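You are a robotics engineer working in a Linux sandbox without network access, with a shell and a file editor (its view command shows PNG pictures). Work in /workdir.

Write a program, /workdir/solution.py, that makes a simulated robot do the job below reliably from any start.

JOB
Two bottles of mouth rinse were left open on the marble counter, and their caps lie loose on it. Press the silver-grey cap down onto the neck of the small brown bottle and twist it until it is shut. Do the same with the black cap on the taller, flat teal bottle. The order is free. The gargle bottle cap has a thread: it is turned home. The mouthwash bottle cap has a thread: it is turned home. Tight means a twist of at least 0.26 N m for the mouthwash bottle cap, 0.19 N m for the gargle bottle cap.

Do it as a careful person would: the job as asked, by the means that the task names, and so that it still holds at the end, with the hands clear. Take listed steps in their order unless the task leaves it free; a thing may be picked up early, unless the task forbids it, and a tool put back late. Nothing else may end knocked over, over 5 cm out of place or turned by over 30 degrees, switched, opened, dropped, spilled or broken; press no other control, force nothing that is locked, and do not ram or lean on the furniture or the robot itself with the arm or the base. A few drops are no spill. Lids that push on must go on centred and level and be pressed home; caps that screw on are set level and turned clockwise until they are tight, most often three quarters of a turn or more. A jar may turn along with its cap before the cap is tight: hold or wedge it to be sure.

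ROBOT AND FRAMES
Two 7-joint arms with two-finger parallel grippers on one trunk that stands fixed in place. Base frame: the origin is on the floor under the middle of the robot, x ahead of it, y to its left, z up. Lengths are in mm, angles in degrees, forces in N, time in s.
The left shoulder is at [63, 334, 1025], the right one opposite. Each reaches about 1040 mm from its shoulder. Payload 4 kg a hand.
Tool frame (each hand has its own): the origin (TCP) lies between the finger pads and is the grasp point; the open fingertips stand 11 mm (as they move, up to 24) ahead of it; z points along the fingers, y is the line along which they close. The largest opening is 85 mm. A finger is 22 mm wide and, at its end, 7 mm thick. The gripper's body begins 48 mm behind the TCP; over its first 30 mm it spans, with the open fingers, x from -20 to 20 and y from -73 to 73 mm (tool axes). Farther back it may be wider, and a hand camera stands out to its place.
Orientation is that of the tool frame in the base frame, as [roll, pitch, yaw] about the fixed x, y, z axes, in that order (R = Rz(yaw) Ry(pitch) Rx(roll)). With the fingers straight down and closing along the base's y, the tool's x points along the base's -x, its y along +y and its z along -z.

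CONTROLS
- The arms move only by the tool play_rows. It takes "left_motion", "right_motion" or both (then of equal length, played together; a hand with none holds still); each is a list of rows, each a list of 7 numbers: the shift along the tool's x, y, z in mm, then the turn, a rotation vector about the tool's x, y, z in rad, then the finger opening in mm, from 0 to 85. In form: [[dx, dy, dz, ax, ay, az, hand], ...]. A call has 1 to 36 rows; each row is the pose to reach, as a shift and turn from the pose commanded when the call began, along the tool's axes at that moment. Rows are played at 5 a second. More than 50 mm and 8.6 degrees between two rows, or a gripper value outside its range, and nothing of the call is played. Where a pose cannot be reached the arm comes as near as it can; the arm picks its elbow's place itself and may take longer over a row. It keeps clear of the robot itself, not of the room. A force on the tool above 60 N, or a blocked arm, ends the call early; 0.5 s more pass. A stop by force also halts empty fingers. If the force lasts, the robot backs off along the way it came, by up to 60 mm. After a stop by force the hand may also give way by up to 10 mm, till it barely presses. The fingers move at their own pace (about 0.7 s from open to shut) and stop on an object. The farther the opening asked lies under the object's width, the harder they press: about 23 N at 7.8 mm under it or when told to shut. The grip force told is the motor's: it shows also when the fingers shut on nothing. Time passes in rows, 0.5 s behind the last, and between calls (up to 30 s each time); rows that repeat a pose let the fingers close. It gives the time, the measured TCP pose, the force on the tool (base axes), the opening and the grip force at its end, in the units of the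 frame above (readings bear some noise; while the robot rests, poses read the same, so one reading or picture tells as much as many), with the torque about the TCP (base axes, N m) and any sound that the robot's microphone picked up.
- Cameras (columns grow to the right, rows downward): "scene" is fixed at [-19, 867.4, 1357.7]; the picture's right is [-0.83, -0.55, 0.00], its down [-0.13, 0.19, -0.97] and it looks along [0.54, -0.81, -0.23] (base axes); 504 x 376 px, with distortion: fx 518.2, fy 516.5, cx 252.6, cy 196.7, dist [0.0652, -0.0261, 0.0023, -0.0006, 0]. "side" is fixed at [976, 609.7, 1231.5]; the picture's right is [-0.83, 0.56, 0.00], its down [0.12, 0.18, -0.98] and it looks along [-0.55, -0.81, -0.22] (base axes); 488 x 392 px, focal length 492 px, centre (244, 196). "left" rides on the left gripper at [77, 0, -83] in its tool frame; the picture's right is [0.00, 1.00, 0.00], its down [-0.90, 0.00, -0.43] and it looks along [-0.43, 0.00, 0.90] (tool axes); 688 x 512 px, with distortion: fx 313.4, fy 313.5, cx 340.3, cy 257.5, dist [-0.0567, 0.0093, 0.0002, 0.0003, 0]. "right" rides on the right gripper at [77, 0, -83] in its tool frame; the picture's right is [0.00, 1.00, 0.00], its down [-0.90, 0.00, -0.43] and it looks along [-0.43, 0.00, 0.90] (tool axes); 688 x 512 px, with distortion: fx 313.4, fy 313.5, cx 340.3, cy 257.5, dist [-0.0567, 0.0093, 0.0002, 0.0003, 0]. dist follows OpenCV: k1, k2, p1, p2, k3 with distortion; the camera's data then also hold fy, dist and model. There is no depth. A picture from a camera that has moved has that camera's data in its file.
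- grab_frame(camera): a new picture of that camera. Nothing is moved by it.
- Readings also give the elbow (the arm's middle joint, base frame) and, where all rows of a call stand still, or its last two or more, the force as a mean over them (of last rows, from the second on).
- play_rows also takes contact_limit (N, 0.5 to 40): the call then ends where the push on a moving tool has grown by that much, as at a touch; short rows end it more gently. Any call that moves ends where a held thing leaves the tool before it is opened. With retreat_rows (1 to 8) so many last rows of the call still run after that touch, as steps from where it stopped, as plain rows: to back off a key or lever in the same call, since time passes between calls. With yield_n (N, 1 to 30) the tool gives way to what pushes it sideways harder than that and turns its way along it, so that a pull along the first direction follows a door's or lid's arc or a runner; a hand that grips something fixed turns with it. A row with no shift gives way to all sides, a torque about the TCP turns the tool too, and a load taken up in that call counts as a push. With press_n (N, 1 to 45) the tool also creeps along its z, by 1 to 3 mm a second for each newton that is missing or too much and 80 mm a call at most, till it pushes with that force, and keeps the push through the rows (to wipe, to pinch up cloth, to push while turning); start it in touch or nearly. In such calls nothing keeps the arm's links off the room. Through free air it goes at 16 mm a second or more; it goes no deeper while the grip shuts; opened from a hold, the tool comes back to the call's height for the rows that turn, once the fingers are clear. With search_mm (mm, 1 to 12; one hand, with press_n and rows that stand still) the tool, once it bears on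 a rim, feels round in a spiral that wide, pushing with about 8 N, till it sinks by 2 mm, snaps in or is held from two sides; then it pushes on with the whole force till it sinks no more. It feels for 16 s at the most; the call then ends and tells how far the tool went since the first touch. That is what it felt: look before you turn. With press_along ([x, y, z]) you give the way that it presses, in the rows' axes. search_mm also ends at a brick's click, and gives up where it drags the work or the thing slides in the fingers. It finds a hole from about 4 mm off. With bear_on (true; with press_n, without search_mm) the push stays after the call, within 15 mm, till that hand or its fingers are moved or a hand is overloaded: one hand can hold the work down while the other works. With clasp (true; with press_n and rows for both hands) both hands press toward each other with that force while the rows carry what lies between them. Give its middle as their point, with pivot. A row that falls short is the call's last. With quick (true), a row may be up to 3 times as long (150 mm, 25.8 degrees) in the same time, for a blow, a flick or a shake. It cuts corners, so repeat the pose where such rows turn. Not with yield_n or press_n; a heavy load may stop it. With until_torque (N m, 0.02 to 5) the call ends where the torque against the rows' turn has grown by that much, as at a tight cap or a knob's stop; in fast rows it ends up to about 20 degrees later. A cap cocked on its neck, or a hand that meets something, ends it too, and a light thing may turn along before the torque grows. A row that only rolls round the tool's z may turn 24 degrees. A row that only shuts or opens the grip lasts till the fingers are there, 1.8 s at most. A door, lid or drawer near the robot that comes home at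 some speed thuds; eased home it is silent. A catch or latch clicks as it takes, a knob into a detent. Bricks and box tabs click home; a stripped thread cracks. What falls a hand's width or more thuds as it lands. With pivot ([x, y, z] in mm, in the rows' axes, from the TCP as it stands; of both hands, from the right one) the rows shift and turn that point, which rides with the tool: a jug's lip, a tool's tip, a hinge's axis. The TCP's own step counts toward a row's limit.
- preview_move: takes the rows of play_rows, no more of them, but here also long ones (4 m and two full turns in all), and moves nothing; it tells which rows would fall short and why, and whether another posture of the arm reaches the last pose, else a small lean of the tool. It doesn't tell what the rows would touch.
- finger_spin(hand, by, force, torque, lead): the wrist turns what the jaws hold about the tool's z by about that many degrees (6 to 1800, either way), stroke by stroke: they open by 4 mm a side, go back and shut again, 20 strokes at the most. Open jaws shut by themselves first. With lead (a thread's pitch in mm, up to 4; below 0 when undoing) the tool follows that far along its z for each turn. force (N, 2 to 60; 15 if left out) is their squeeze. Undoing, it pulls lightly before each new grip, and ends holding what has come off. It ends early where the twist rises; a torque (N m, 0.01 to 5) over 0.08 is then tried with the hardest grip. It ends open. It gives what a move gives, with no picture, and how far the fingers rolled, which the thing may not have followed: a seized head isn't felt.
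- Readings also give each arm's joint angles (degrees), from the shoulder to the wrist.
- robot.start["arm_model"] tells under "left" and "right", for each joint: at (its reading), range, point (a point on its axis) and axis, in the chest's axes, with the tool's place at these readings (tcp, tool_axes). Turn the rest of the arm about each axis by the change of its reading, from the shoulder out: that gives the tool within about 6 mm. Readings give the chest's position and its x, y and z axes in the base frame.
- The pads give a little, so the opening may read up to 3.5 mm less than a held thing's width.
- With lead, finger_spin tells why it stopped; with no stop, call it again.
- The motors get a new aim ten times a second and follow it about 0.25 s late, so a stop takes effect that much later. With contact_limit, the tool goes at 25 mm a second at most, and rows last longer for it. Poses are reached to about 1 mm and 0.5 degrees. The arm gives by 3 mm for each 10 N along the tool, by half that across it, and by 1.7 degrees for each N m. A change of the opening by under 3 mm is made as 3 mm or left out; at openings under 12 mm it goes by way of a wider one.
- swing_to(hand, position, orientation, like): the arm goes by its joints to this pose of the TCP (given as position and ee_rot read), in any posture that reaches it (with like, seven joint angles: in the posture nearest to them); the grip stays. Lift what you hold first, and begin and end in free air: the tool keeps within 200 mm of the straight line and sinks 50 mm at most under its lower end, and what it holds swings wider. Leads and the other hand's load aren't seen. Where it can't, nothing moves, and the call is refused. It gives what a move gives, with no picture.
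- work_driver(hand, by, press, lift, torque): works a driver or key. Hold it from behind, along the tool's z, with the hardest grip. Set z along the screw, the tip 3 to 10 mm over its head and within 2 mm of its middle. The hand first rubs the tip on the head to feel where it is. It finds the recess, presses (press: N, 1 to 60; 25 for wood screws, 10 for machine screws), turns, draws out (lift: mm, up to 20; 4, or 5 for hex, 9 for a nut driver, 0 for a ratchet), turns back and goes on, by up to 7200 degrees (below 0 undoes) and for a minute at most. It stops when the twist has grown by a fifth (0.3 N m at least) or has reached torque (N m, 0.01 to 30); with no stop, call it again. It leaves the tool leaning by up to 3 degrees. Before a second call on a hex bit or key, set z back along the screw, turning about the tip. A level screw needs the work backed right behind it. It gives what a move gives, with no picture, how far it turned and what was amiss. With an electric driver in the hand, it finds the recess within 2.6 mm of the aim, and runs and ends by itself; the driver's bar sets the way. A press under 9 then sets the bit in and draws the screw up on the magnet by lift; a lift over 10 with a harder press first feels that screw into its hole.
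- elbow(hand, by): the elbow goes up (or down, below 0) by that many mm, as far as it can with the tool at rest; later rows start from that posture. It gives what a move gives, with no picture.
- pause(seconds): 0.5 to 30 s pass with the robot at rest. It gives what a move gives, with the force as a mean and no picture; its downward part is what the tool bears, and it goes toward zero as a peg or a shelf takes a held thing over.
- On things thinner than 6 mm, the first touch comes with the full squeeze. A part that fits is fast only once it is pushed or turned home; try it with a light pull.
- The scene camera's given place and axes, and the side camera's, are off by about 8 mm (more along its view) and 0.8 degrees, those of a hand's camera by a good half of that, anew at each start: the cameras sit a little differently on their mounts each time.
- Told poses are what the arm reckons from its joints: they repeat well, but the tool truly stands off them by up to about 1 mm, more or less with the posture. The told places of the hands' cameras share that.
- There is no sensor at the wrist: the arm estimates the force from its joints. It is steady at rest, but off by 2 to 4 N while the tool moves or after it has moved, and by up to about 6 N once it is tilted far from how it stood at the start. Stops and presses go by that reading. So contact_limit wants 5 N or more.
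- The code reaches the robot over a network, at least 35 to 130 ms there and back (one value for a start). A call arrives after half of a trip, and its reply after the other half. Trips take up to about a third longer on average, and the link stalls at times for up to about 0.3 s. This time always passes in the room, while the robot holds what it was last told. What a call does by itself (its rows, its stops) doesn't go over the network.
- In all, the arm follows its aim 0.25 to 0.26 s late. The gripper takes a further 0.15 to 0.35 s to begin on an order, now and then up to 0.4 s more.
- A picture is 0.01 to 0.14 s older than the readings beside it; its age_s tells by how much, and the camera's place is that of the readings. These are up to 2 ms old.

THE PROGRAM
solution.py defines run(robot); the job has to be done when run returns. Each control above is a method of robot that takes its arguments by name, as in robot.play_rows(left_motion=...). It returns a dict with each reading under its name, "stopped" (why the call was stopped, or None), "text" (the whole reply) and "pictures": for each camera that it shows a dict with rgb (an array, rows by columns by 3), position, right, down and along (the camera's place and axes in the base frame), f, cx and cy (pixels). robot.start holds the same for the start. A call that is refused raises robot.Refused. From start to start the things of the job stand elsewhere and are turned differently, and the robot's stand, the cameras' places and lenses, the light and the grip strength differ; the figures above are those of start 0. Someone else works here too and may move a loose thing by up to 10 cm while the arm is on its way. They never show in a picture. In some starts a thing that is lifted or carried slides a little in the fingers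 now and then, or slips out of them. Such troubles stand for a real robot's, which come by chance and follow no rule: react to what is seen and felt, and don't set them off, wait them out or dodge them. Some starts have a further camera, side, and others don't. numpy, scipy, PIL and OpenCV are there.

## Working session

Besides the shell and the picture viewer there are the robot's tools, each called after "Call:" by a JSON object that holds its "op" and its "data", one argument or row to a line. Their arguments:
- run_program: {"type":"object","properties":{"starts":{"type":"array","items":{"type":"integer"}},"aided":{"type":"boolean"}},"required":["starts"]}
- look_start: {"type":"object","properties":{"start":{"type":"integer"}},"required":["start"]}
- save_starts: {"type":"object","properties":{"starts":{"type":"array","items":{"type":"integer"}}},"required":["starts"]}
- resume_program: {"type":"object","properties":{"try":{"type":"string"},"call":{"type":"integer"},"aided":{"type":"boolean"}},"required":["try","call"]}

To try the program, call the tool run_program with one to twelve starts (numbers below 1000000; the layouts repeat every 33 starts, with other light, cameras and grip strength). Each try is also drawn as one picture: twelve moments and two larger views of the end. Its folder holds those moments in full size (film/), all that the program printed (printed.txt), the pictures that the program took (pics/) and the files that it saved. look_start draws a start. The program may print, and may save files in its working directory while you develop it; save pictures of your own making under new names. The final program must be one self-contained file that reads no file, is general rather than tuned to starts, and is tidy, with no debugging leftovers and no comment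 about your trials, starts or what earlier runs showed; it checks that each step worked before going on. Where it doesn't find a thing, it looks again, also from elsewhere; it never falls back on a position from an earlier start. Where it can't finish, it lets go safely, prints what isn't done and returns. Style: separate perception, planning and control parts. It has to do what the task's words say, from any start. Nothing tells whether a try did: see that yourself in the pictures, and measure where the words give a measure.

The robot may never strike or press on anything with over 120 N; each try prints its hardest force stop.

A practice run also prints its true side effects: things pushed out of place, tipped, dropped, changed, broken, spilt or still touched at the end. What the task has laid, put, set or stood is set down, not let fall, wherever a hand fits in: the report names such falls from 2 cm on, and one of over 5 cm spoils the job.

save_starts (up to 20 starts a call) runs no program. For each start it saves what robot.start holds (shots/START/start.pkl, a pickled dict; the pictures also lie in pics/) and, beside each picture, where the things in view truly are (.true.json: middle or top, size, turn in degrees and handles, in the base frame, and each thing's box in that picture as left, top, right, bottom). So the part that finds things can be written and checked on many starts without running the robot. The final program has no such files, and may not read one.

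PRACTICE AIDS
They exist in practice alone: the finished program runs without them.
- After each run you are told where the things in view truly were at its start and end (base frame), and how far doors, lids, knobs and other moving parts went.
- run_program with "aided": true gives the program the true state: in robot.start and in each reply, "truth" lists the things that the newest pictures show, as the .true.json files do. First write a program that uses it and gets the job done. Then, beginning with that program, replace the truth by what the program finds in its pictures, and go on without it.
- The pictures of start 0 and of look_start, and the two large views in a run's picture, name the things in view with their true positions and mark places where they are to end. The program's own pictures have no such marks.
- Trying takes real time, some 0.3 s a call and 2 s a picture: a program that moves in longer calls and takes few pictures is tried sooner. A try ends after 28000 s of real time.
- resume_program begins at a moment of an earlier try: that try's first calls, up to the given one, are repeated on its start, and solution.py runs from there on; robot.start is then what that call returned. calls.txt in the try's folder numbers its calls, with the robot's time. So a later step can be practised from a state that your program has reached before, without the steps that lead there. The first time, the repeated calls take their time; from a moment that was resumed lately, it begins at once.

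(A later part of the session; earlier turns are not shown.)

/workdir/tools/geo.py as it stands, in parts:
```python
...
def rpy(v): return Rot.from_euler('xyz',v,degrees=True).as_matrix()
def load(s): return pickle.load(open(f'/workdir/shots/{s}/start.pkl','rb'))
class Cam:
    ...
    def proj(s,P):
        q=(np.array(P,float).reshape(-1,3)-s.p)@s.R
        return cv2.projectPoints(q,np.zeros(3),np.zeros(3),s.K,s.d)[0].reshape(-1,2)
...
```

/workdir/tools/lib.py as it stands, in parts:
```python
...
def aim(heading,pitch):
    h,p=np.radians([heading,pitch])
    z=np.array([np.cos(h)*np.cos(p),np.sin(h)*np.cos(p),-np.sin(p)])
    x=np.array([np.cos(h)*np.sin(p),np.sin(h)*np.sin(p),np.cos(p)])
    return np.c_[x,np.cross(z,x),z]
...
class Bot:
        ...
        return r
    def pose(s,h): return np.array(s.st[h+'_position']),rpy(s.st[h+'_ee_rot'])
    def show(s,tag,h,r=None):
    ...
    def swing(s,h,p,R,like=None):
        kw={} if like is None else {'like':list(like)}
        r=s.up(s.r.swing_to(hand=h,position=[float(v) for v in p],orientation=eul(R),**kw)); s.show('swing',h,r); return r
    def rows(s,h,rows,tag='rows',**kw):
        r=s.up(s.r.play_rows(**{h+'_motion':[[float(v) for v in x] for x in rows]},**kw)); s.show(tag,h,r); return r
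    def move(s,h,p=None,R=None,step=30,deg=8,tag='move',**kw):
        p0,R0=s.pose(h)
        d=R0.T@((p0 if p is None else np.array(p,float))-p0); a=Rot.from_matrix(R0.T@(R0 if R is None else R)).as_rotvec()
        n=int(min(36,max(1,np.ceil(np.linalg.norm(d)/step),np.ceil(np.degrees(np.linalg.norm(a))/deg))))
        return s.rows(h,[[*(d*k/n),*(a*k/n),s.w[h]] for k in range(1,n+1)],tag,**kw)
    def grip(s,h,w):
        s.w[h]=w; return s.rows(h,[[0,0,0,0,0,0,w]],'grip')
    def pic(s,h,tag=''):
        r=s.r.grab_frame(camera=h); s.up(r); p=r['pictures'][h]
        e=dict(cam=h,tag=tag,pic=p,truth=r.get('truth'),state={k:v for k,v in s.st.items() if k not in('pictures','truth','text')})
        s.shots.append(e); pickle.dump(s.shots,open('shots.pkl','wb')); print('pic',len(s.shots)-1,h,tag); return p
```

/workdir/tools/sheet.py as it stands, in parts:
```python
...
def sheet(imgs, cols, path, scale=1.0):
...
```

Call:
{"op": "run_program", "data": {
  "starts": [1],
  "aided": true
}}

```text
start 1: the program ran to its end; ended at 58 s after 39 calls; force stops 0; side effects: gargle is still touched; gargle/cap is still touched; picture: runs/004_start1/film.png
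truly, at the start (base frame, mm): gargle bottle middle [741.0, 80.0, 904.0], turned 149.0 degrees; mouthwash bottle middle [729.0, -41.0, 945.0], turned -2.0 degrees; gargle bottle cap middle [660.0, 170.0, 860.0], turned 180.0 degrees; heated roller middle [750.0, 225.0, 881.0], turned 180.0 degrees; mouthwash bottle cap middle [650.0, -170.0, 860.0], turned 180.0 degrees
truly, at the end (base frame, mm): gargle bottle middle [743.0, 82.0, 905.0], turned 149.0 degrees; mouthwash bottle middle [729.0, -41.0, 945.0], turned -2.0 degrees; gargle bottle cap middle [701.0, 125.0, 983.0], turned 139.0 degrees; heated roller middle [750.0, 225.0, 881.0], turned 180.0 degrees; roller case button middle [892.0, 115.0, 892.0], slid to -0.0 (shut 0.0, open 2.0); nail care drawer middle [748.0, -10.0, 698.0], slid to 0.0 (shut 0.0, open 320.0); heated roller case middle [955.0, 185.0, 894.0], turned -90.0 degrees; facial steamer switch middle [929.0, -85.0, 875.0], turned to -7.0 degrees (shut -7.0, open 7.0); roller case lid middle [968.0, 185.0, 960.0], turned to -0.0 degrees (shut 0.0, open 100.0); mouthwash bottle cap middle [650.0, -170.0, 860.0], turned 180.0 degrees; facial steamer middle [986.0, -55.0, 965.0], turned -90.0 degrees; face towel middle [712.0, 403.0, 853.0], its own corners [[613.0, 506.0, 853.0], [607.0, 309.0, 853.0], [806.0, 302.0, 853.0], [812.0, 500.0, 853.0]], 100% lying open; straightener arm middle [816.0, -265.0, 897.0], turned to 9.0 degrees (shut 0.0, open 9.0); hair straightener middle [823.0, -265.0, 861.0], turned -90.0 degrees; wax warmer dial middle [876.0, 435.0, 887.0], turned to 0.0 degrees (shut 0.0, open 180.0); heated roller case cord middle [1105.0, 177.0, 896.0]
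truly, parts that move: developer bottle pump slides from 0 (shut) to 12 (open) mm: -0 at the start, -0 to -0 on the way, -0 at the end; straightener arm turns from 0 (shut) to 9 (open) degrees: 9 at the start, 9 to 9 on the way, 9 at the end; roller case button slides from 0 (shut) to 2 (open) mm: -0 at the start, -0 to -0 on the way, -0 at the end; roller case lid turns from 0 (shut) to 100 (open) degrees: -0 at the start, -0 to -0 on the way, -0 at the end; nail care drawer slides from 0 (shut) to 320 (open) mm: 0 at the start, 0 to 0 on the way, 0 at the end; facial steamer switch turns from -7 (shut) to 7 (open) degrees: -7 at the start, -7 to -7 on the way, -7 at the end; wax warmer dial turns from 0 (shut) to 180 (open) degrees: 0 at the start, 0 to 0 on the way, 0 at the end; roller drawer slides from 0 (shut) to 320 (open) mm: 0 at the start, 0 to 0 on the way, 0 at the end
e
pic 8 right pre
[44.5] move right p=[668.1, 45.6, 902.2] rot=[176.6, -89.1, 28.4] F=[-3.2, -5.4, 9.1] M=[-0.2, 0.81, 0.38] w=85.1 g=0.1 j=[-114.2, -74.7, -132.1, 109.9, -17.3, -69.9, -42.4] stop=None
pic 9 right pre
[46.5] move right p=[736.5, 78.3, 901.6] rot=[-180.0, -88.7, 24.9] F=[-11.3, -8.0, 18.3] M=[-1.0, 1.83, 0.31] w=85.1 g=0.0 j=[-118.8, -76.0, -131.7, 95.0, -15.7, -58.9, -40.4] stop=None
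[48.4] grip right p=[737.4, 78.5, 901.3] rot=[178.7, -88.6, 26.0] F=[-7.3, -6.7, 13.5] M=[-0.54, 1.36, 0.34] w=53.5 g=30.2 j=[-118.7, -76.0, -131.6, 94.8, -15.8, -58.4, -40.3] stop=None
pic 10 right hold
{'name': 'gargle bottle', 'centre': [742.0, 80.0, 904.0], 'size': [54.0, 54.0, 108.0], 'yaw': 149.0, 'tilt': 0, 'foot_top_z': [850.0, 958.0]}
[50.1] move left p=[660.6, 170.3, 930.0] rot=[180.0, -0.2, 30.0] F=[-0.8, -1.0, 0.4] M=[0.15, 0.01, 0.1] w=59.9 g=0.1 j=[25.1, 49.2, 25.3, 54.6, -19.0, 79.5, -34.4] stop=None
pic 11 left cap
[51.6] move left p=[661.6, 170.9, 886.3] rot=[178.5, -0.1, 29.5] F=[-4.3, 6.3, 21.2] M=[-1.64, -0.49, -0.22] w=59.9 g=0.8 j=[24.6, 50.5, 23.8, 60.3, -20.2, 71.9, -32.2] stop=None
[53.5] grip left p=[661.8, 168.3, 883.8] rot=[179.3, -0.4, 29.9] F=[1.9, -0.7, 11.7] M=[-0.17, 0.06, 0.16] w=33.6 g=30.8 j=[25.2, 51.0, 24.2, 59.7, -19.8, 72.2, -33.3] stop=None
pic 12 left capgrip
{'name': 'gargle bottle cap', 'centre': [661.0, 167.0, 860.0], 'size': [34.0, 33.0, 20.0], 'yaw': -172.0, 'tilt': 1, 'foot_top_z': [850.0, 870.0]}
[55.7] move left p=[659.9, 171.1, 1004.4] rot=[-179.9, -0.1, 30.0] F=[-0.3, 0.4, 0.2] M=[-0.23, -0.06, -0.06] w=33.6 g=30.3 j=[23.2, 47.4, 24.6, 43.7, -17.7, 91.5, -36.5] stop=None
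pic 13 left caplift
{'name': 'gargle bottle cap', 'centre': [659.0, 170.0, 981.0], 'size': [34.0, 33.0, 20.0], 'yaw': -172.0, 'tilt': 1, 'foot_top_z': [970.0, 991.0]}
[57.9] move left p=[702.3, 124.4, 1006.4] rot=[-180.0, 0.0, -19.4] F=[-0.3, -0.6, 0.6] M=[0.1, -0.09, 0.09] w=33.6 g=30.8 j=[18.1, 65.2, 15.8, 3.1, -15.5, 111.9, 2.2] stop=None
      ['left hand out of reach, approached as far as the arm can: row 7 (row 7: joint 4 at its end (1 is at the shoulder); short by 8.0 mm and 6.0 degrees)']
pic 14 left hover
pic 15 right hover
{'name': 'gargle bottle cap', 'centre': [701.0, 125.0, 983.0], 'size': [34.0, 33.0, 20.0], 'yaw': 139.0, 'tilt': 1, 'foot_top_z': [972.0, 993.0]} {'name': 'gargle bottle', 'centre': [743.0, 82.0, 905.0], 'size': [54.0, 54.0, 108.0], 'yaw': 149.0, 'tilt': 0, 'foot_top_z': [850.0, 959.0]}
pic 16 scene 
pic 17 side
```

```bash
cd /workdir; cut -c1-210 runs/004_start1/printed.txt | head -28; python3 - <<'EOF'
import sys; sys.path.insert(0,'tools')
from geo import *; from sheet import sheet
S=pickle.load(open('runs/004_start1/shots.pkl','rb'))
sheet([S[i]['pic']['rgb'][:,:,::-1] for i in (3,4,5,9,10,11,12,15,16)],3,'view/a.png',0.8)
EOF
```

```text
[8.6] swing left p=[500.0, 200.4, 1130.7] rot=[-179.7, -49.9, -15.2] F=[-0.1, -1.3, 2.0] M=[0.06, -0.17, 0.01] w=85.1 g=0.1 j=[15.8, -9.9, -1.5, 120.2, 5.0, 19.9, -6.3] stop=None
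[16.9] swing right p=[499.7, -199.9, 1129.8] rot=[-179.8, -50.1, 15.0] F=[0.2, -3.9, -1.2] M=[0.3, -0.15, 0.61] w=85.1 g=0.0 j=[14.8, -9.9, -2.2, 120.6, 3.3, 19.4, -4.6] stop=None
pic 0 left s
pic 1 right s
[20.7] move left p=[659.5, 108.3, 1011.7] rot=[179.4, -75.2, -19.2] F=[0.5, -1.2, 3.7] M=[0.02, 0.44, 0.08] w=55.2 g=0.0 j=[-6.9, 38.8, -38.3, 125.2, -12.1, -56.1, 27.8] stop=None
pic 2 left pre
[21.8] move left p=[691.3, 98.7, 986.6] rot=[179.2, -75.0, -19.5] F=[1.1, -1.3, 3.1] M=[0.07, 0.58, -0.01] w=55.2 g=0.2 j=[-5.6, 44.3, -36.4, 119.7, -9.5, -55.3, 28.6] stop=None
pic 3 left pre
[23.2] move left p=[736.8, 81.8, 974.3] rot=[-179.2, -75.3, -20.5] F=[0.8, -1.3, 4.1] M=[0.07, 0.39, 0.02] w=55.2 g=0.0 j=[-2.4, 48.5, -34.1, 110.7, -10.1, -51.6, 30.2] stop=None
[25.0] grip left p=[736.5, 81.9, 974.5] rot=[-179.2, -75.3, -20.5] F=[0.8, -1.6, 4.2] M=[0.13, 0.4, 0.1] w=0.0 g=22.6 j=[-2.4, 48.5, -34.1, 110.8, -10.1, -51.7, 30.2] stop=None
pic 4 left neck
{'name': 'gargle bottle', 'centre': [741.0, 80.0, 904.0], 'size': [54.0, 54.0, 108.0], 'yaw': 149.0, 'tilt': 0, 'foot_top_z': [850.0, 958.0]}
[26.1] move left p=[736.6, 81.2, 982.5] rot=[-179.9, -74.5, -20.3] F=[0.9, -1.4, 3.6] M=[0.14, 0.39, 0.1] w=0.0 g=21.9 j=[-2.9, 47.0, -34.4, 110.4, -10.6, -48.9, 30.2] stop=None
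pic 5 left lift
{'name': 'gargle bottle', 'centre': [741.0, 80.0, 904.0], 'size': [54.0, 54.0, 108.0], 'yaw': 149.0, 'tilt': 0, 'foot_top_z': [850.0, 958.0]}
[29.4] move left p=[593.6, 53.2, 981.4] rot=[179.9, -75.1, -29.9] F=[1.9, -2.0, 4.6] M=[0.23, 0.54, 0.24] w=0.0 g=22.2 j=[-3.9, 42.9, -39.6, 132.8, -4.5, -63.8, 27.5] stop=None
pic 6 left carry
{'name': 'gargle bottle', 'centre': [741.0, 80.0, 904.0], 'size': [54.0, 54.0, 108.0], 'yaw': 149.0, 'tilt': 0, 'foot_top_z': [850.0, 958.0]}
[30.4] move left p=[593.7, 51.1, 975.3] rot=[179.9, -75.2, -29.9] F=[1.4, -1.4, 4.4] M=[0.24, 0.5, 0.17] w=0.0 g=22.2 j=[-3.2, 44.2, -39.1, 132.7, -4.3, -65.1, 27.7] stop=None
[31.8] grip left p=[594.0, 51.7, 975.0] rot=[179.8, -75.1, -29.9] F=[1.1, -1.7, 4.0] M=[0.29, 0.44, 0.01] w=59.6 g=0.0 j=[-3.3, 44.1, -39.1, 132.8, -4.1, -65.1, 27.6] stop=None
pic 7 left set
{'name': 'gargle bottle', 'centre': [741.0, 80.0, 904.0], 'size': [54.0, 54.0, 108.0], 'yaw': 149.0, 'tilt': 0, 'foot_top_z': [850.0, 958.0]}
[33.5] move left p=[572.5, 64.5, 1030.7] rot=[179.8, -75.1, -29.8] F=[2.2, -1.5, 3.8] M=[0.21, 0.48, -0.05] w=59.6 g=0.1 j=[-7.5, 32.2, -42.6, 135.1, -6.7, -56.4, 24.1] stop=None
[37.6] move left p=[629.8, 200.3, 1040.8] rot=[179.9, -19.9, 0.2] F=[-0.7, -0.6, 1.3] M=[-0.07, -0.22, 0.01] w=59.9 g=0.1 j=[30.6, 25.5, 23.9, 79.6, -7.7, 57.3, -7.8] stop=None
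[43.2] move right p=[650.3, 37.4, 953.7] rot=[179.8, -74.9, 25.2] F=[-1.4, -3.7, -0.7] M=[0.2, -0.17, 0.3] w=85.1 g=0.1 j=[-112.9, -54.9, -129.4, 114.8, 5.3, -50.8, -42.9] stop=None
pic 8 right pre
[44.5] move right p=[668.1, 45.6, 902.2] rot=[176.6, -89.1, 28.4] F=[-3.2, -5.4, 9.1] M=[-0.2, 0.81, 0.38] w=85.1 g=0.1 j=[-114.2, -74.7, -132.1, 109.9, -17.3, -69.9, -42.4] stop=None
pic 9 right pre
```

View /workdir/view/a.png

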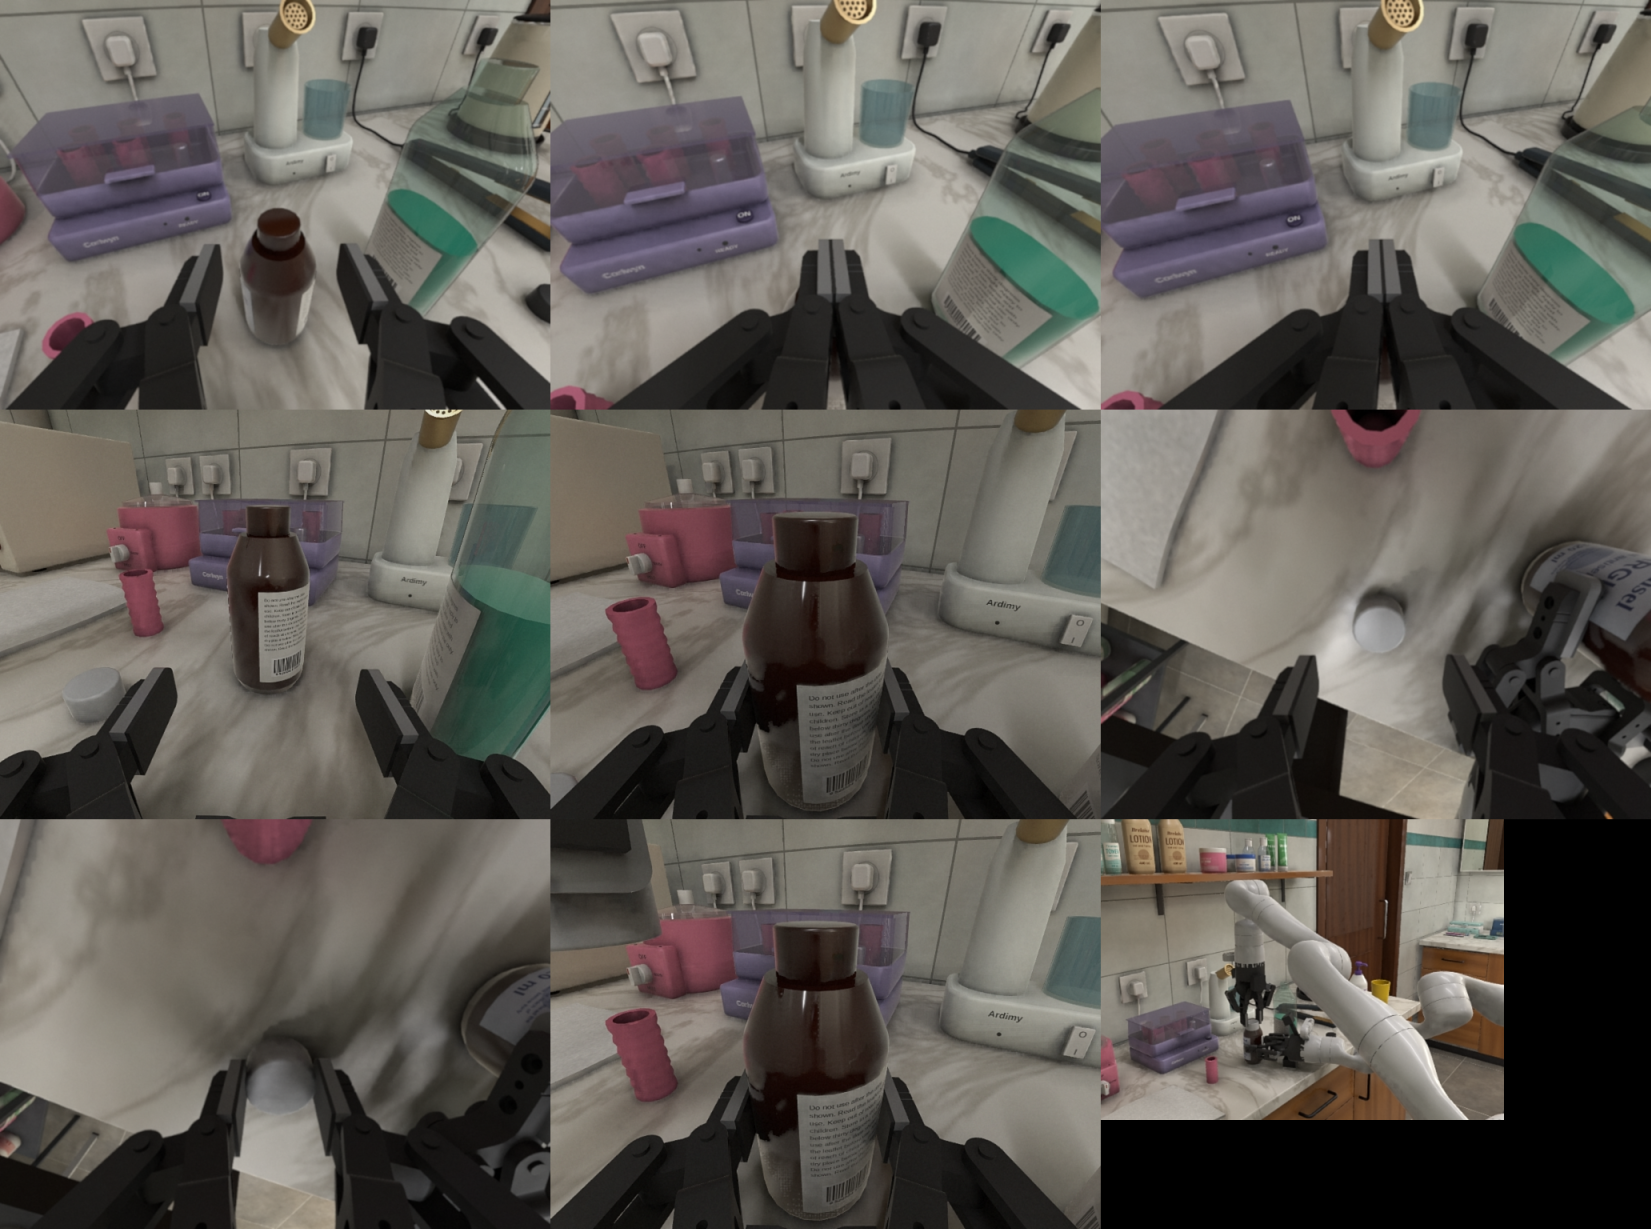

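```bash
cd /workdir; python3 - <<'EOF'
import sys; sys.path.insert(0,'tools')
from geo import *; from sheet import sheet
np.set_printoptions(precision=2,suppress=True,linewidth=160)
def rect(s_,cn,h,ax,s=2.6):
    d=load(s_); c=Cam(d['pictures'][cn]); R=rpy(d[h+'_ee_rot']); p=np.array(d[h+'_position'])
    a=np.arange(-130,130,1/s); z=np.arange(-260,40,1/s)
    P=p+a[None,:,None]*R[:,ax]+z[:,None,None]*R[:,2]
    uv=c.proj(P).reshape(len(z),len(a),2).astype(np.float32)
    im=cv2.remap(c.rgb[:,:,::-1].copy(),uv[...,0],uv[...,1],cv2.INTER_CUBIC)
    im=((im/255.)**0.5*255).astype(np.uint8)
    for zz in range(-260,40,20):
        r=int((zz+260)*s); cv2.putText(im,str(zz),(0,r+4),0,0.45,(255,0,0),1)
        for aa in range(-120,121,20): cv2.circle(im,(int((aa+130)*s),r),2 if aa==0 else 1,(0,0,255),-1)
    print(s_,R.T@(c.p-p))
    return im
sheet([rect(8,'scene','left',0),rect(3,'scene','right',0),rect(0,'side','left',1)],3,'view/a.png')
EOF
```

```text
8 [ 104.5  526.1 -144.7]
3 [  89.41 -510.16 -116.2 ]
0 [-625.5  473.1  -40.9]
```

View /workdir/view/a.png

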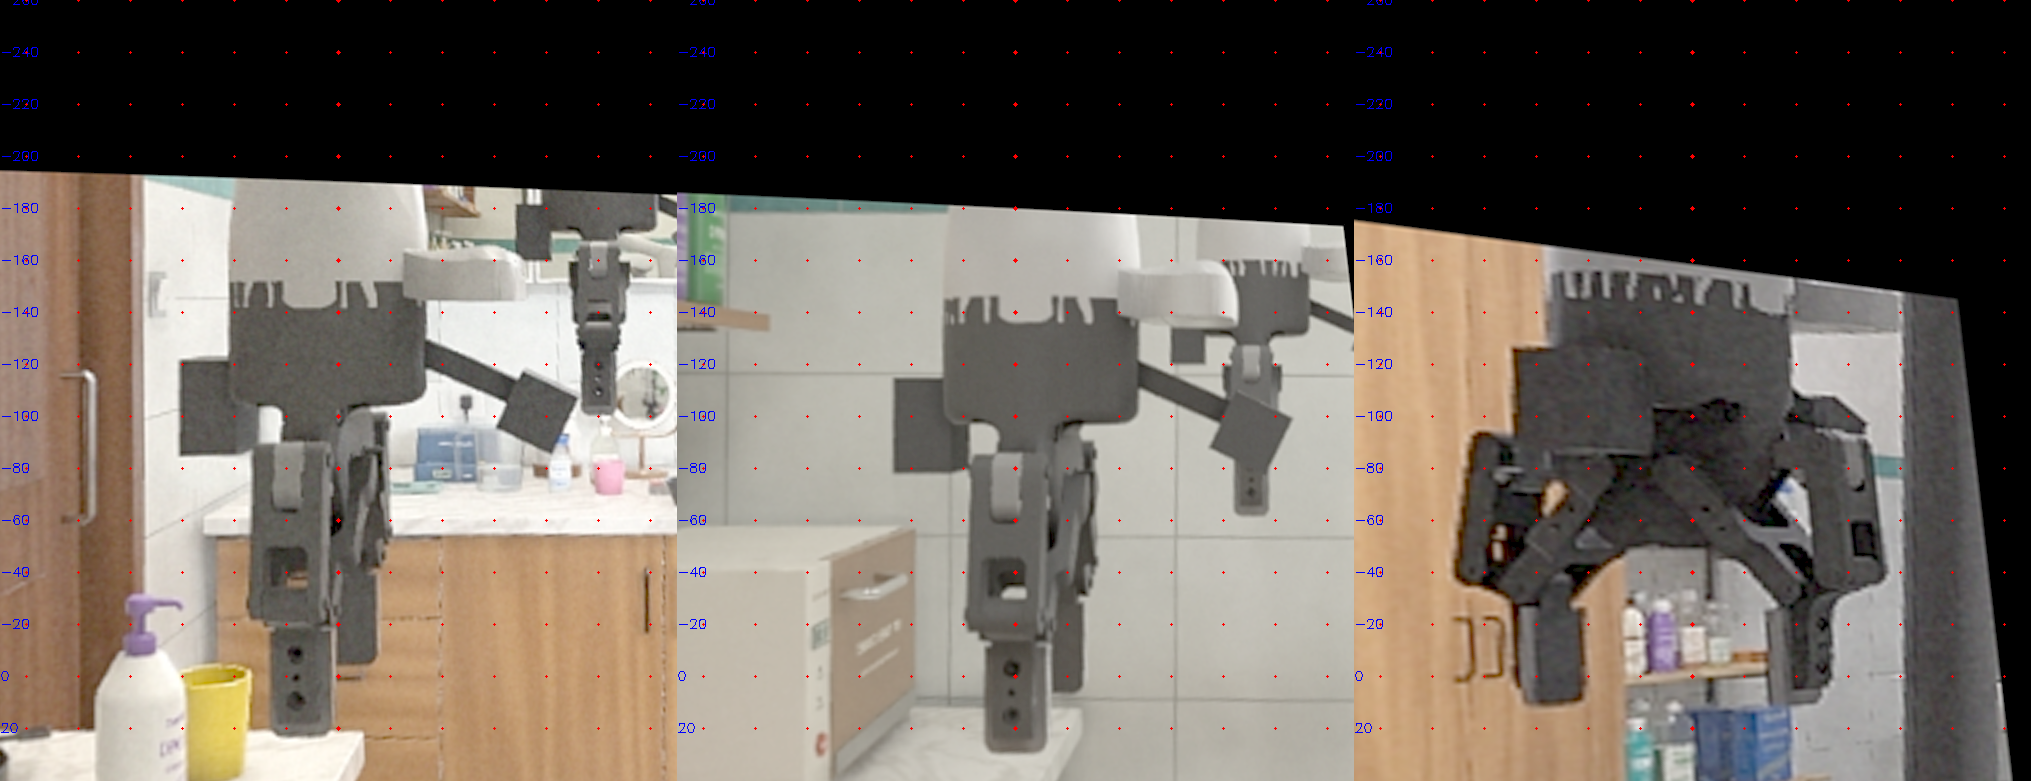

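```bash
cd /workdir
cat > tools/e3.py <<'EOF'
def run(robot):
    b=Bot(robot)
    b.swing('left',[500,200,1130],aim(-15,40),like=[20,10,0,100,0,30,-10])
    b.swing('right',[500,-200,1130],aim(15,40),like=[20,10,0,100,0,30,-10])
    b.pic('left','s');b.pic('right','s')
    T=lambda n: np.array(b.truth[n]['centre'])
    L,H='left','right'
    m=T('mouthwash bottle')
    R=aim(-2,0); z=R[:,2]
    b.move(H,[m[0]-100,m[1],1070],R)
    b.move(H,[m[0]-8,m[1],1054],R)
    for zz in (1054,1044,1030,1015,985):
        b.move(H,[m[0]-12,m[1],zz],R,step=10); b.grip(H,0); b.grip(H,70)
    b.pic(H,'m'); print(b.truth['mouthwash bottle'])
    b.move(H,[m[0]-120,m[1],1010],R)
    b.move(H,[520,-200,1100],aim(15,40))
    R=aim(-20,20); z=R[:,2]
    g=T('gargle bottle'); g[2]=910
    b.move(L,g-90*z+[0,0,15],R); b.pic(L,'pre')
    g=T('gargle bottle'); g[2]=910
    b.move(L,g-5*z,R,step=15); b.grip(L,0); b.pic(L,'body'); print(b.truth['gargle bottle'])
    b.move(L,g-5*z+[0,0,8],R,step=4); b.pic(L,'lift'); print(b.truth['gargle bottle'])
    c=T('gargle bottle cap')
    spot=np.array([c[0]-62,c[1]-130,910])
    R=aim(-30,20); z=R[:,2]
    b.move(L,spot-5*z+[0,0,8],R,step=12); b.pic(L,'carry'); print(b.truth['gargle bottle'])
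    b.move(L,spot-5*z,R,step=4); b.grip(L,85); b.pic(L,'set'); print(b.truth['gargle bottle'])
    b.move(L,spot-60*z+[0,0,20],R,step=15)
    b.move(L,[c[0]-60,c[1]+30,1040],aim(0,60))
    g=T('gargle bottle'); g[2]=895
    R=aim(40,5); z=R[:,2]
    b.move(H,g-100*z+[0,0,60],aim(40,15)); b.pic(H,'pre')
    b.move(H,g-80*z,R); b.pic(H,'pre')
    b.move(H,g-3*z,R,step=15); b.grip(H,0); b.pic(H,'hold'); print(b.truth['gargle bottle'])
    b.w[L]=60
    b.move(L,[c[0],c[1],930],aim(60,90)); b.pic(L,'cap'); c=T('gargle bottle cap')
    b.move(L,[c[0],c[1],877],aim(60,90),step=15); b.grip(L,0); b.pic(L,'capgrip');print(b.truth['gargle bottle cap'])
    b.move(L,[c[0],c[1],1015],step=20); b.pic(L,'caplift');print(b.truth['gargle bottle cap'])
    g=T('gargle bottle')
    b.move(L,[g[0],g[1],1012],aim(130,90),step=20); b.pic(L,'hover'); b.pic(H,'hover'); print(b.truth['gargle bottle cap'],b.truth['gargle bottle'])
    b.pic('scene');b.pic('side')
EOF
cat tools/lib.py tools/e3.py > solution.py
```

```text
(no output)
```

Call:
{"op": "run_program", "data": {
  "starts": [1],
  "aided": true
}}

```text
start 1: the program ran to its end; ended at 91 s after 57 calls; force stops 0; side effects: gargle is still touched; gargle/cap is still touched; picture: runs/005_start1/film.png
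truly, at the start (base frame, mm): gargle bottle middle [741.0, 80.0, 904.0], turned 149.0 degrees; mouthwash bottle middle [729.0, -41.0, 945.0], turned -2.0 degrees; gargle bottle cap middle [660.0, 170.0, 860.0], turned 180.0 degrees; heated roller middle [750.0, 225.0, 881.0], turned 180.0 degrees; mouthwash bottle cap middle [650.0, -170.0, 860.0], turned 180.0 degrees
truly, at the end (base frame, mm): gargle bottle middle [598.0, 41.0, 904.0], turned 140.0 degrees; mouthwash bottle middle [729.0, -41.0, 945.0], turned -2.0 degrees; gargle bottle cap middle [600.0, 40.0, 993.0], turned -99.0 degrees; mouthwash bottle cap middle [650.0, -170.0, 860.0], turned 180.0 degrees; heated roller middle [750.0, 225.0, 881.0], turned 180.0 degrees; nail care drawer middle [748.0, -10.0, 698.0], slid to 0.0 (shut 0.0, open 320.0); roller case button middle [892.0, 115.0, 892.0], slid to -0.0 (shut 0.0, open 2.0); facial steamer switch middle [929.0, -85.0, 875.0], turned to -7.0 degrees (shut -7.0, open 7.0); straightener arm middle [816.0, -265.0, 897.0], turned to 9.0 degrees (shut 0.0, open 9.0); hair straightener middle [823.0, -265.0, 861.0], turned -90.0 degrees; face towel middle [712.0, 403.0, 853.0], its own corners [[613.0, 506.0, 853.0], [607.0, 309.0, 853.0], [806.0, 302.0, 853.0], [812.0, 500.0, 853.0]], 100% lying open; heated roller case middle [955.0, 185.0, 894.0], turned -90.0 degrees; roller case lid middle [968.0, 185.0, 960.0], turned to -0.0 degrees (shut 0.0, open 100.0); facial steamer middle [986.0, -55.0, 965.0], turned -90.0 degrees; straightener heat switch middle [859.0, -284.0, 859.0], slid to 0.0 (shut 0.0, open 20.0); roller drawer middle [740.0, -10.0, 486.0], slid to 0.0 (shut 0.0, open 320.0)
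truly, parts that move: developer bottle pump slides from 0 (shut) to 12 (open) mm: -0 at the start, -0 to -0 on the way, -0 at the end; straightener arm turns from 0 (shut) to 9 (open) degrees: 9 at the start, 9 to 9 on the way, 9 at the end; roller case button slides from 0 (shut) to 2 (open) mm: -0 at the start, -0 to -0 on the way, -0 at the end; facial steamer switch turns from -7 (shut) to 7 (open) degrees: -7 at the start, -7 to -7 on the way, -7 at the end; nail care drawer slides from 0 (shut) to 320 (open) mm: 0 at the start, 0 to 0 on the way, 0 at the end; roller case lid turns from 0 (shut) to 100 (open) degrees: -0 at the start, -0 to -0 on the way, -0 at the end; straightener heat switch slides from 0 (shut) to 20 (open) mm: 0 at the start, 0 to 0 on the way, 0 at the end; wax warmer dial turns from 0 (shut) to 180 (open) degrees: 0 at the start, 0 to 0 on the way, 0 at the end
] move right p=[521.5, -24.6, 962.8] rot=[-179.7, -74.8, 39.7] F=[-0.4, -4.0, -0.8] M=[0.25, -0.24, 0.47] w=70.0 g=0.0 j=[29.9, 37.5, 5.8, 142.1, 15.7, -75.2, -3.7] stop=None
pic 8 right pre
[76.5] move right p=[538.0, -11.7, 902.5] rot=[-179.8, -85.2, 40.0] F=[-0.7, -2.6, -0.7] M=[0.21, -0.04, 0.4] w=70.0 g=0.0 j=[28.9, 61.2, 3.7, 137.1, 13.7, -103.7, 1.1] stop=None
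pic 9 right pre
[78.4] move right p=[595.4, 38.5, 895.6] rot=[175.5, -84.9, 44.2] F=[-2.3, -3.5, -0.7] M=[0.07, -0.14, 0.23] w=70.0 g=0.1 j=[31.1, 59.7, 1.9, 123.8, 9.7, -88.7, -0.6] stop=None
[80.1] grip right p=[595.3, 38.1, 895.7] rot=[175.2, -84.9, 44.5] F=[-2.9, -4.4, -0.8] M=[0.1, -0.13, 0.23] w=52.9 g=30.9 j=[31.1, 59.7, 1.9, 123.9, 9.7, -88.7, -0.6] stop=None
pic 10 right hold
{'name': 'gargle bottle', 'centre': [598.0, 41.0, 904.0], 'size': [54.0, 54.0, 108.0], 'yaw': 140.0, 'tilt': 0, 'foot_top_z': [850.0, 958.0]}
[82.7] move left p=[659.5, 169.3, 929.5] rot=[-179.7, -0.1, 59.9] F=[-1.3, 0.4, 1.0] M=[-0.13, -0.33, 0.09] w=59.9 g=0.1 j=[0.0, 54.0, -41.1, 52.6, -147.5, -83.0, 88.4] stop=None
pic 11 left cap
[84.2] move left p=[660.5, 170.5, 877.5] rot=[179.9, 0.1, 59.8] F=[-0.4, -0.6, 0.6] M=[-0.15, 0.06, -0.04] w=59.9 g=0.2 j=[-0.8, 56.1, -39.3, 58.1, -147.2, -75.3, 87.2] stop=None
[86.1] grip left p=[660.6, 170.6, 877.8] rot=[179.9, 0.1, 59.8] F=[-0.5, -0.5, 0.8] M=[-0.16, 0.06, -0.04] w=33.9 g=30.8 j=[-0.8, 56.1, -39.3, 58.1, -147.1, -75.3, 87.2] stop=None
pic 12 left capgrip
{'name': 'gargle bottle cap', 'centre': [660.0, 170.0, 860.0], 'size': [34.0, 33.0, 20.0], 'yaw': 180.0, 'tilt': 0, 'foot_top_z': [850.0, 870.0]}
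[88.2] move left p=[659.4, 169.9, 1015.6] rot=[179.9, 0.1, 59.8] F=[-0.3, 0.1, 0.0] M=[-0.22, -0.15, 0.05] w=33.3 g=31.0 j=[2.4, 51.4, -42.1, 40.4, -148.3, -95.5, 91.9] stop=None
pic 13 left caplift
{'name': 'gargle bottle cap', 'centre': [659.0, 169.0, 998.0], 'size': [34.0, 33.0, 20.0], 'yaw': -169.0, 'tilt': 0, 'foot_top_z': [988.0, 1008.0]}
[90.7] move left p=[598.8, 40.7, 1011.6] rot=[-179.9, 0.0, 130.0] F=[0.1, 0.0, 0.5] M=[-0.15, -0.17, -0.02] w=33.3 g=30.7 j=[17.2, 48.1, -32.1, 44.5, -156.8, -91.9, 10.8] stop=None
pic 14 left hover
pic 15 right hover
{'name': 'gargle bottle cap', 'centre': [600.0, 40.0, 993.0], 'size': [34.0, 33.0, 20.0], 'yaw': -99.0, 'tilt': 0, 'foot_top_z': [983.0, 1003.0]} {'name': 'gargle bottle', 'centre': [598.0, 41.0, 904.0], 'size': [54.0, 54.0, 108.0], 'yaw': 140.0, 'tilt': 0, 'foot_top_z': [850.0, 958.0]}
pic 16 scene 
pic 17 side
```

```bash
cd /workdir; cut -c1-190 runs/005_start1/printed.txt | sed -n '5,42p' | grep -E "grip|name" | sed 's/rot=.*F=/F=/; s/M=.*w=/w=/; s/j=.*//'; python3 - <<'EOF'
import sys; sys.path.insert(0,'tools')
from geo import *; from sheet import sheet
S=pickle.load(open('runs/005_start1/shots.pkl','rb'))
sheet([S[i]['pic']['rgb'][:,:,::-1] for i in (2,4,12,14,15,16)],3,'view/a.png',0.9)
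EOF
```

```text
[25.2] grip right p=[716.2, -41.0, 1054.4] F=[2.2, -4.0, -1.2] w=0.0 g=23.4 
[26.8] grip right p=[716.2, -40.9, 1054.4] F=[2.2, -4.0, -1.2] w=70.3 g=0.2 
[29.5] grip right p=[717.2, -41.6, 1044.1] F=[-1.2, -3.5, -1.2] w=26.9 g=30.6 
[31.3] grip right p=[717.2, -41.7, 1044.3] F=[0.1, -3.3, -0.3] w=70.0 g=0.0 
[34.2] grip right p=[717.6, -41.0, 1029.4] F=[-1.8, -3.5, 0.5] w=38.1 g=30.6 
[35.5] grip right p=[717.6, -41.0, 1029.4] F=[-1.5, -3.6, 0.5] w=70.3 g=0.2 
[38.4] grip right p=[716.6, -40.7, 1015.3] F=[0.0, -4.6, -2.2] w=41.7 g=30.4 
[39.6] grip right p=[716.6, -40.7, 1015.3] F=[0.1, -4.6, -2.2] w=70.0 g=0.0 
[42.9] grip right p=[716.7, -40.6, 984.9] F=[1.3, -3.8, -2.2] w=41.7 g=30.5 
[44.0] grip right p=[716.8, -40.7, 985.0] F=[1.1, -4.3, -2.1] w=70.0 g=0.1 
{'name': 'mouthwash bottle', 'centre': [729.0, -41.0, 945.0], 'size': [80.0, 42.0, 190.0], 'yaw': -2.0, 'tilt': 0, 'foot_top_z': [850.0, 1040.0]}
[58.5] grip left p=[736.3, 81.4, 911.7] F=[0.9, -1.7, 4.4] w=52.9 g=29.8 
{'name': 'gargle bottle', 'centre': [741.0, 80.0, 904.0], 'size': [54.0, 54.0, 108.0], 'yaw': 149.0, 'tilt': 0, 'foot_top_z': [850.0, 958.0]}
{'name': 'gargle bottle', 'centre': [742.0, 80.0, 912.0], 'size': [54.0, 54.0, 108.0], 'yaw': 149.0, 'tilt': 0, 'foot_top_z': [858.0, 966.0]}
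{'name': 'gargle bottle', 'centre': [598.0, 41.0, 912.0], 'size': [54.0, 54.0, 108.0], 'yaw': 139.0, 'tilt': 0, 'foot_top_z': [858.0, 966.0]}
[65.7] grip left p=[594.0, 42.1, 912.0] F=[1.1, -1.5, 3.0] w=84.8 g=0.0 
{'name': 'gargle bottle', 'centre': [598.0, 40.0, 904.0], 'size': [54.0, 54.0, 108.0], 'yaw': 139.0, 'tilt': 0, 'foot_top_z': [850.0, 958.0]}
```

View /workdir/view/a.png

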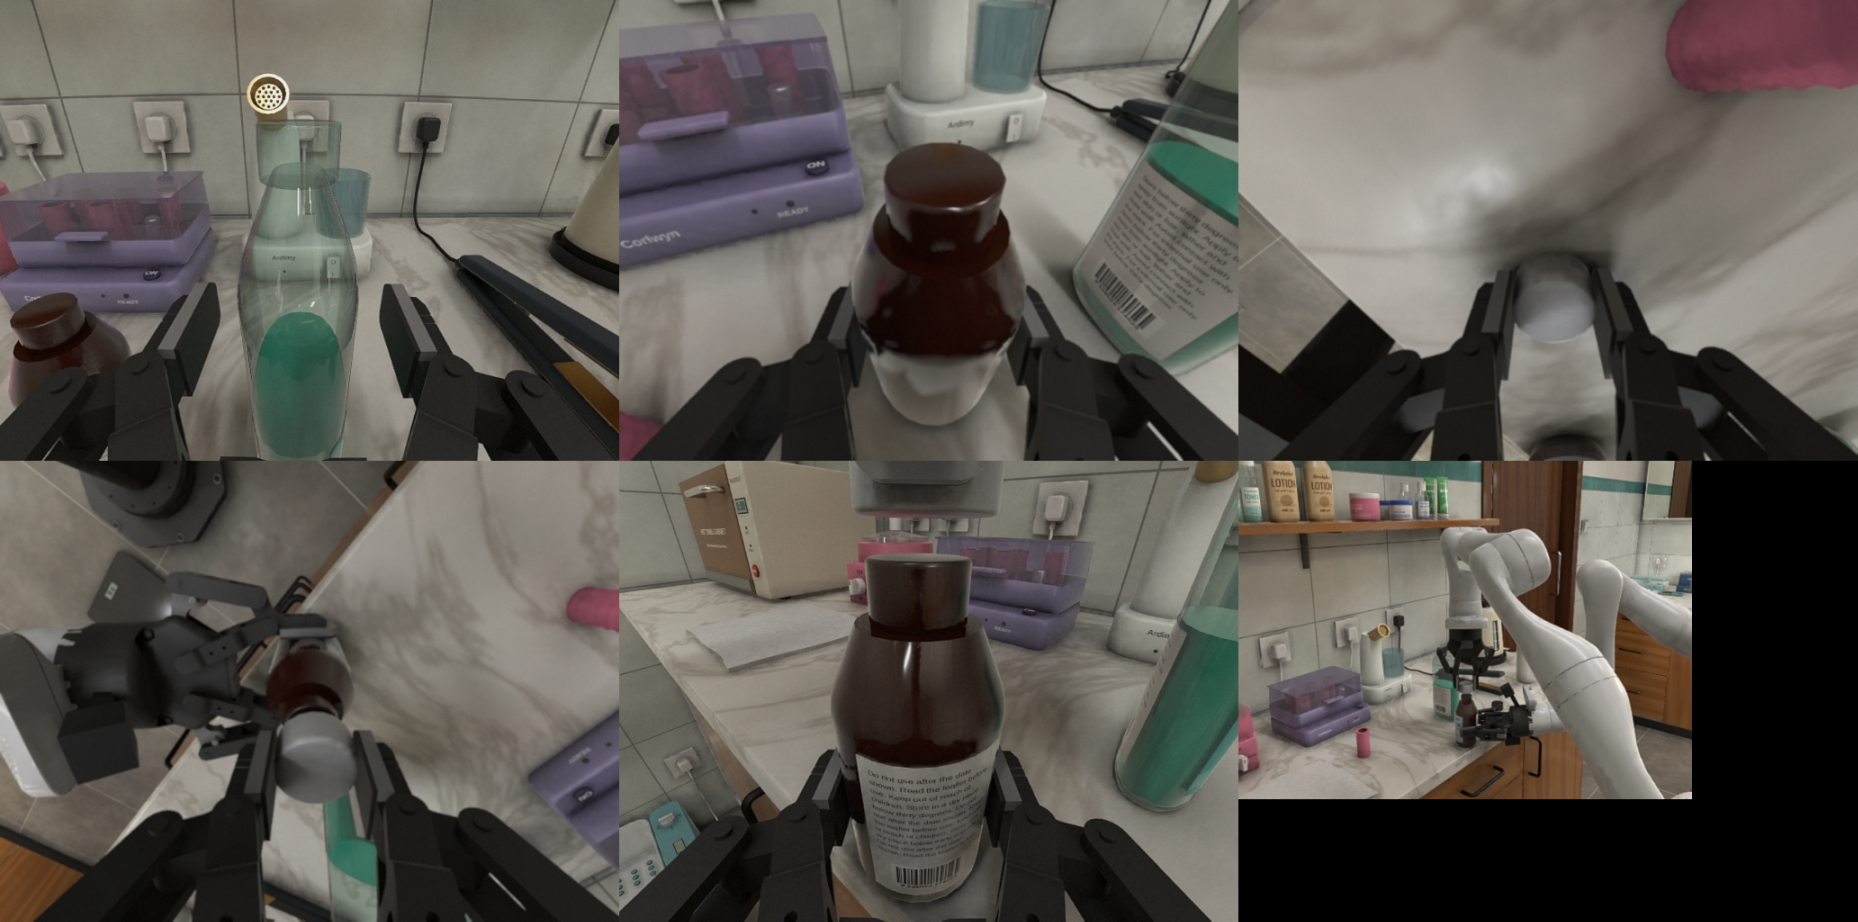

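```bash
cd /workdir; tail -6 runs/005_start1/calls.txt; cat > tools/e4.py <<'EOF'
def run(robot):
    b=Bot(robot)
    L,H='left','right'
    def tr():
        b.pic(H); print('   ',[(k,b.truth[k]['centre'],b.truth[k]['yaw'],b.truth[k]['tilt']) for k in('gargle bottle cap','gargle bottle')], b.st['right_force'],b.st['right_moment'])
    b.move(L,[597.5,41,1006],aim(130,90)); tr()
    b.rows(L,[[0,0,0,0,0,0,0]]*15,'press',press_n=8); tr()
    b.rows(L,[[0,0,0,0,0,0,0]]*10,'press',press_n=8); tr()
    for i in range(4):
        r=b.rows(L,[[0,0,0,0,0,np.radians(5*k),0] for k in range(1,13)],'turn',press_n=8,until_torque=0.3); tr()
        if r['stopped']: break
EOF
cat tools/lib.py tools/e4.py > solution.py
```

```text
52 88.2 s grab_frame
53 90.7 s play_rows
54 90.8 s grab_frame
55 90.9 s grab_frame
56 91.0 s grab_frame
57 91.1 s grab_frame
```

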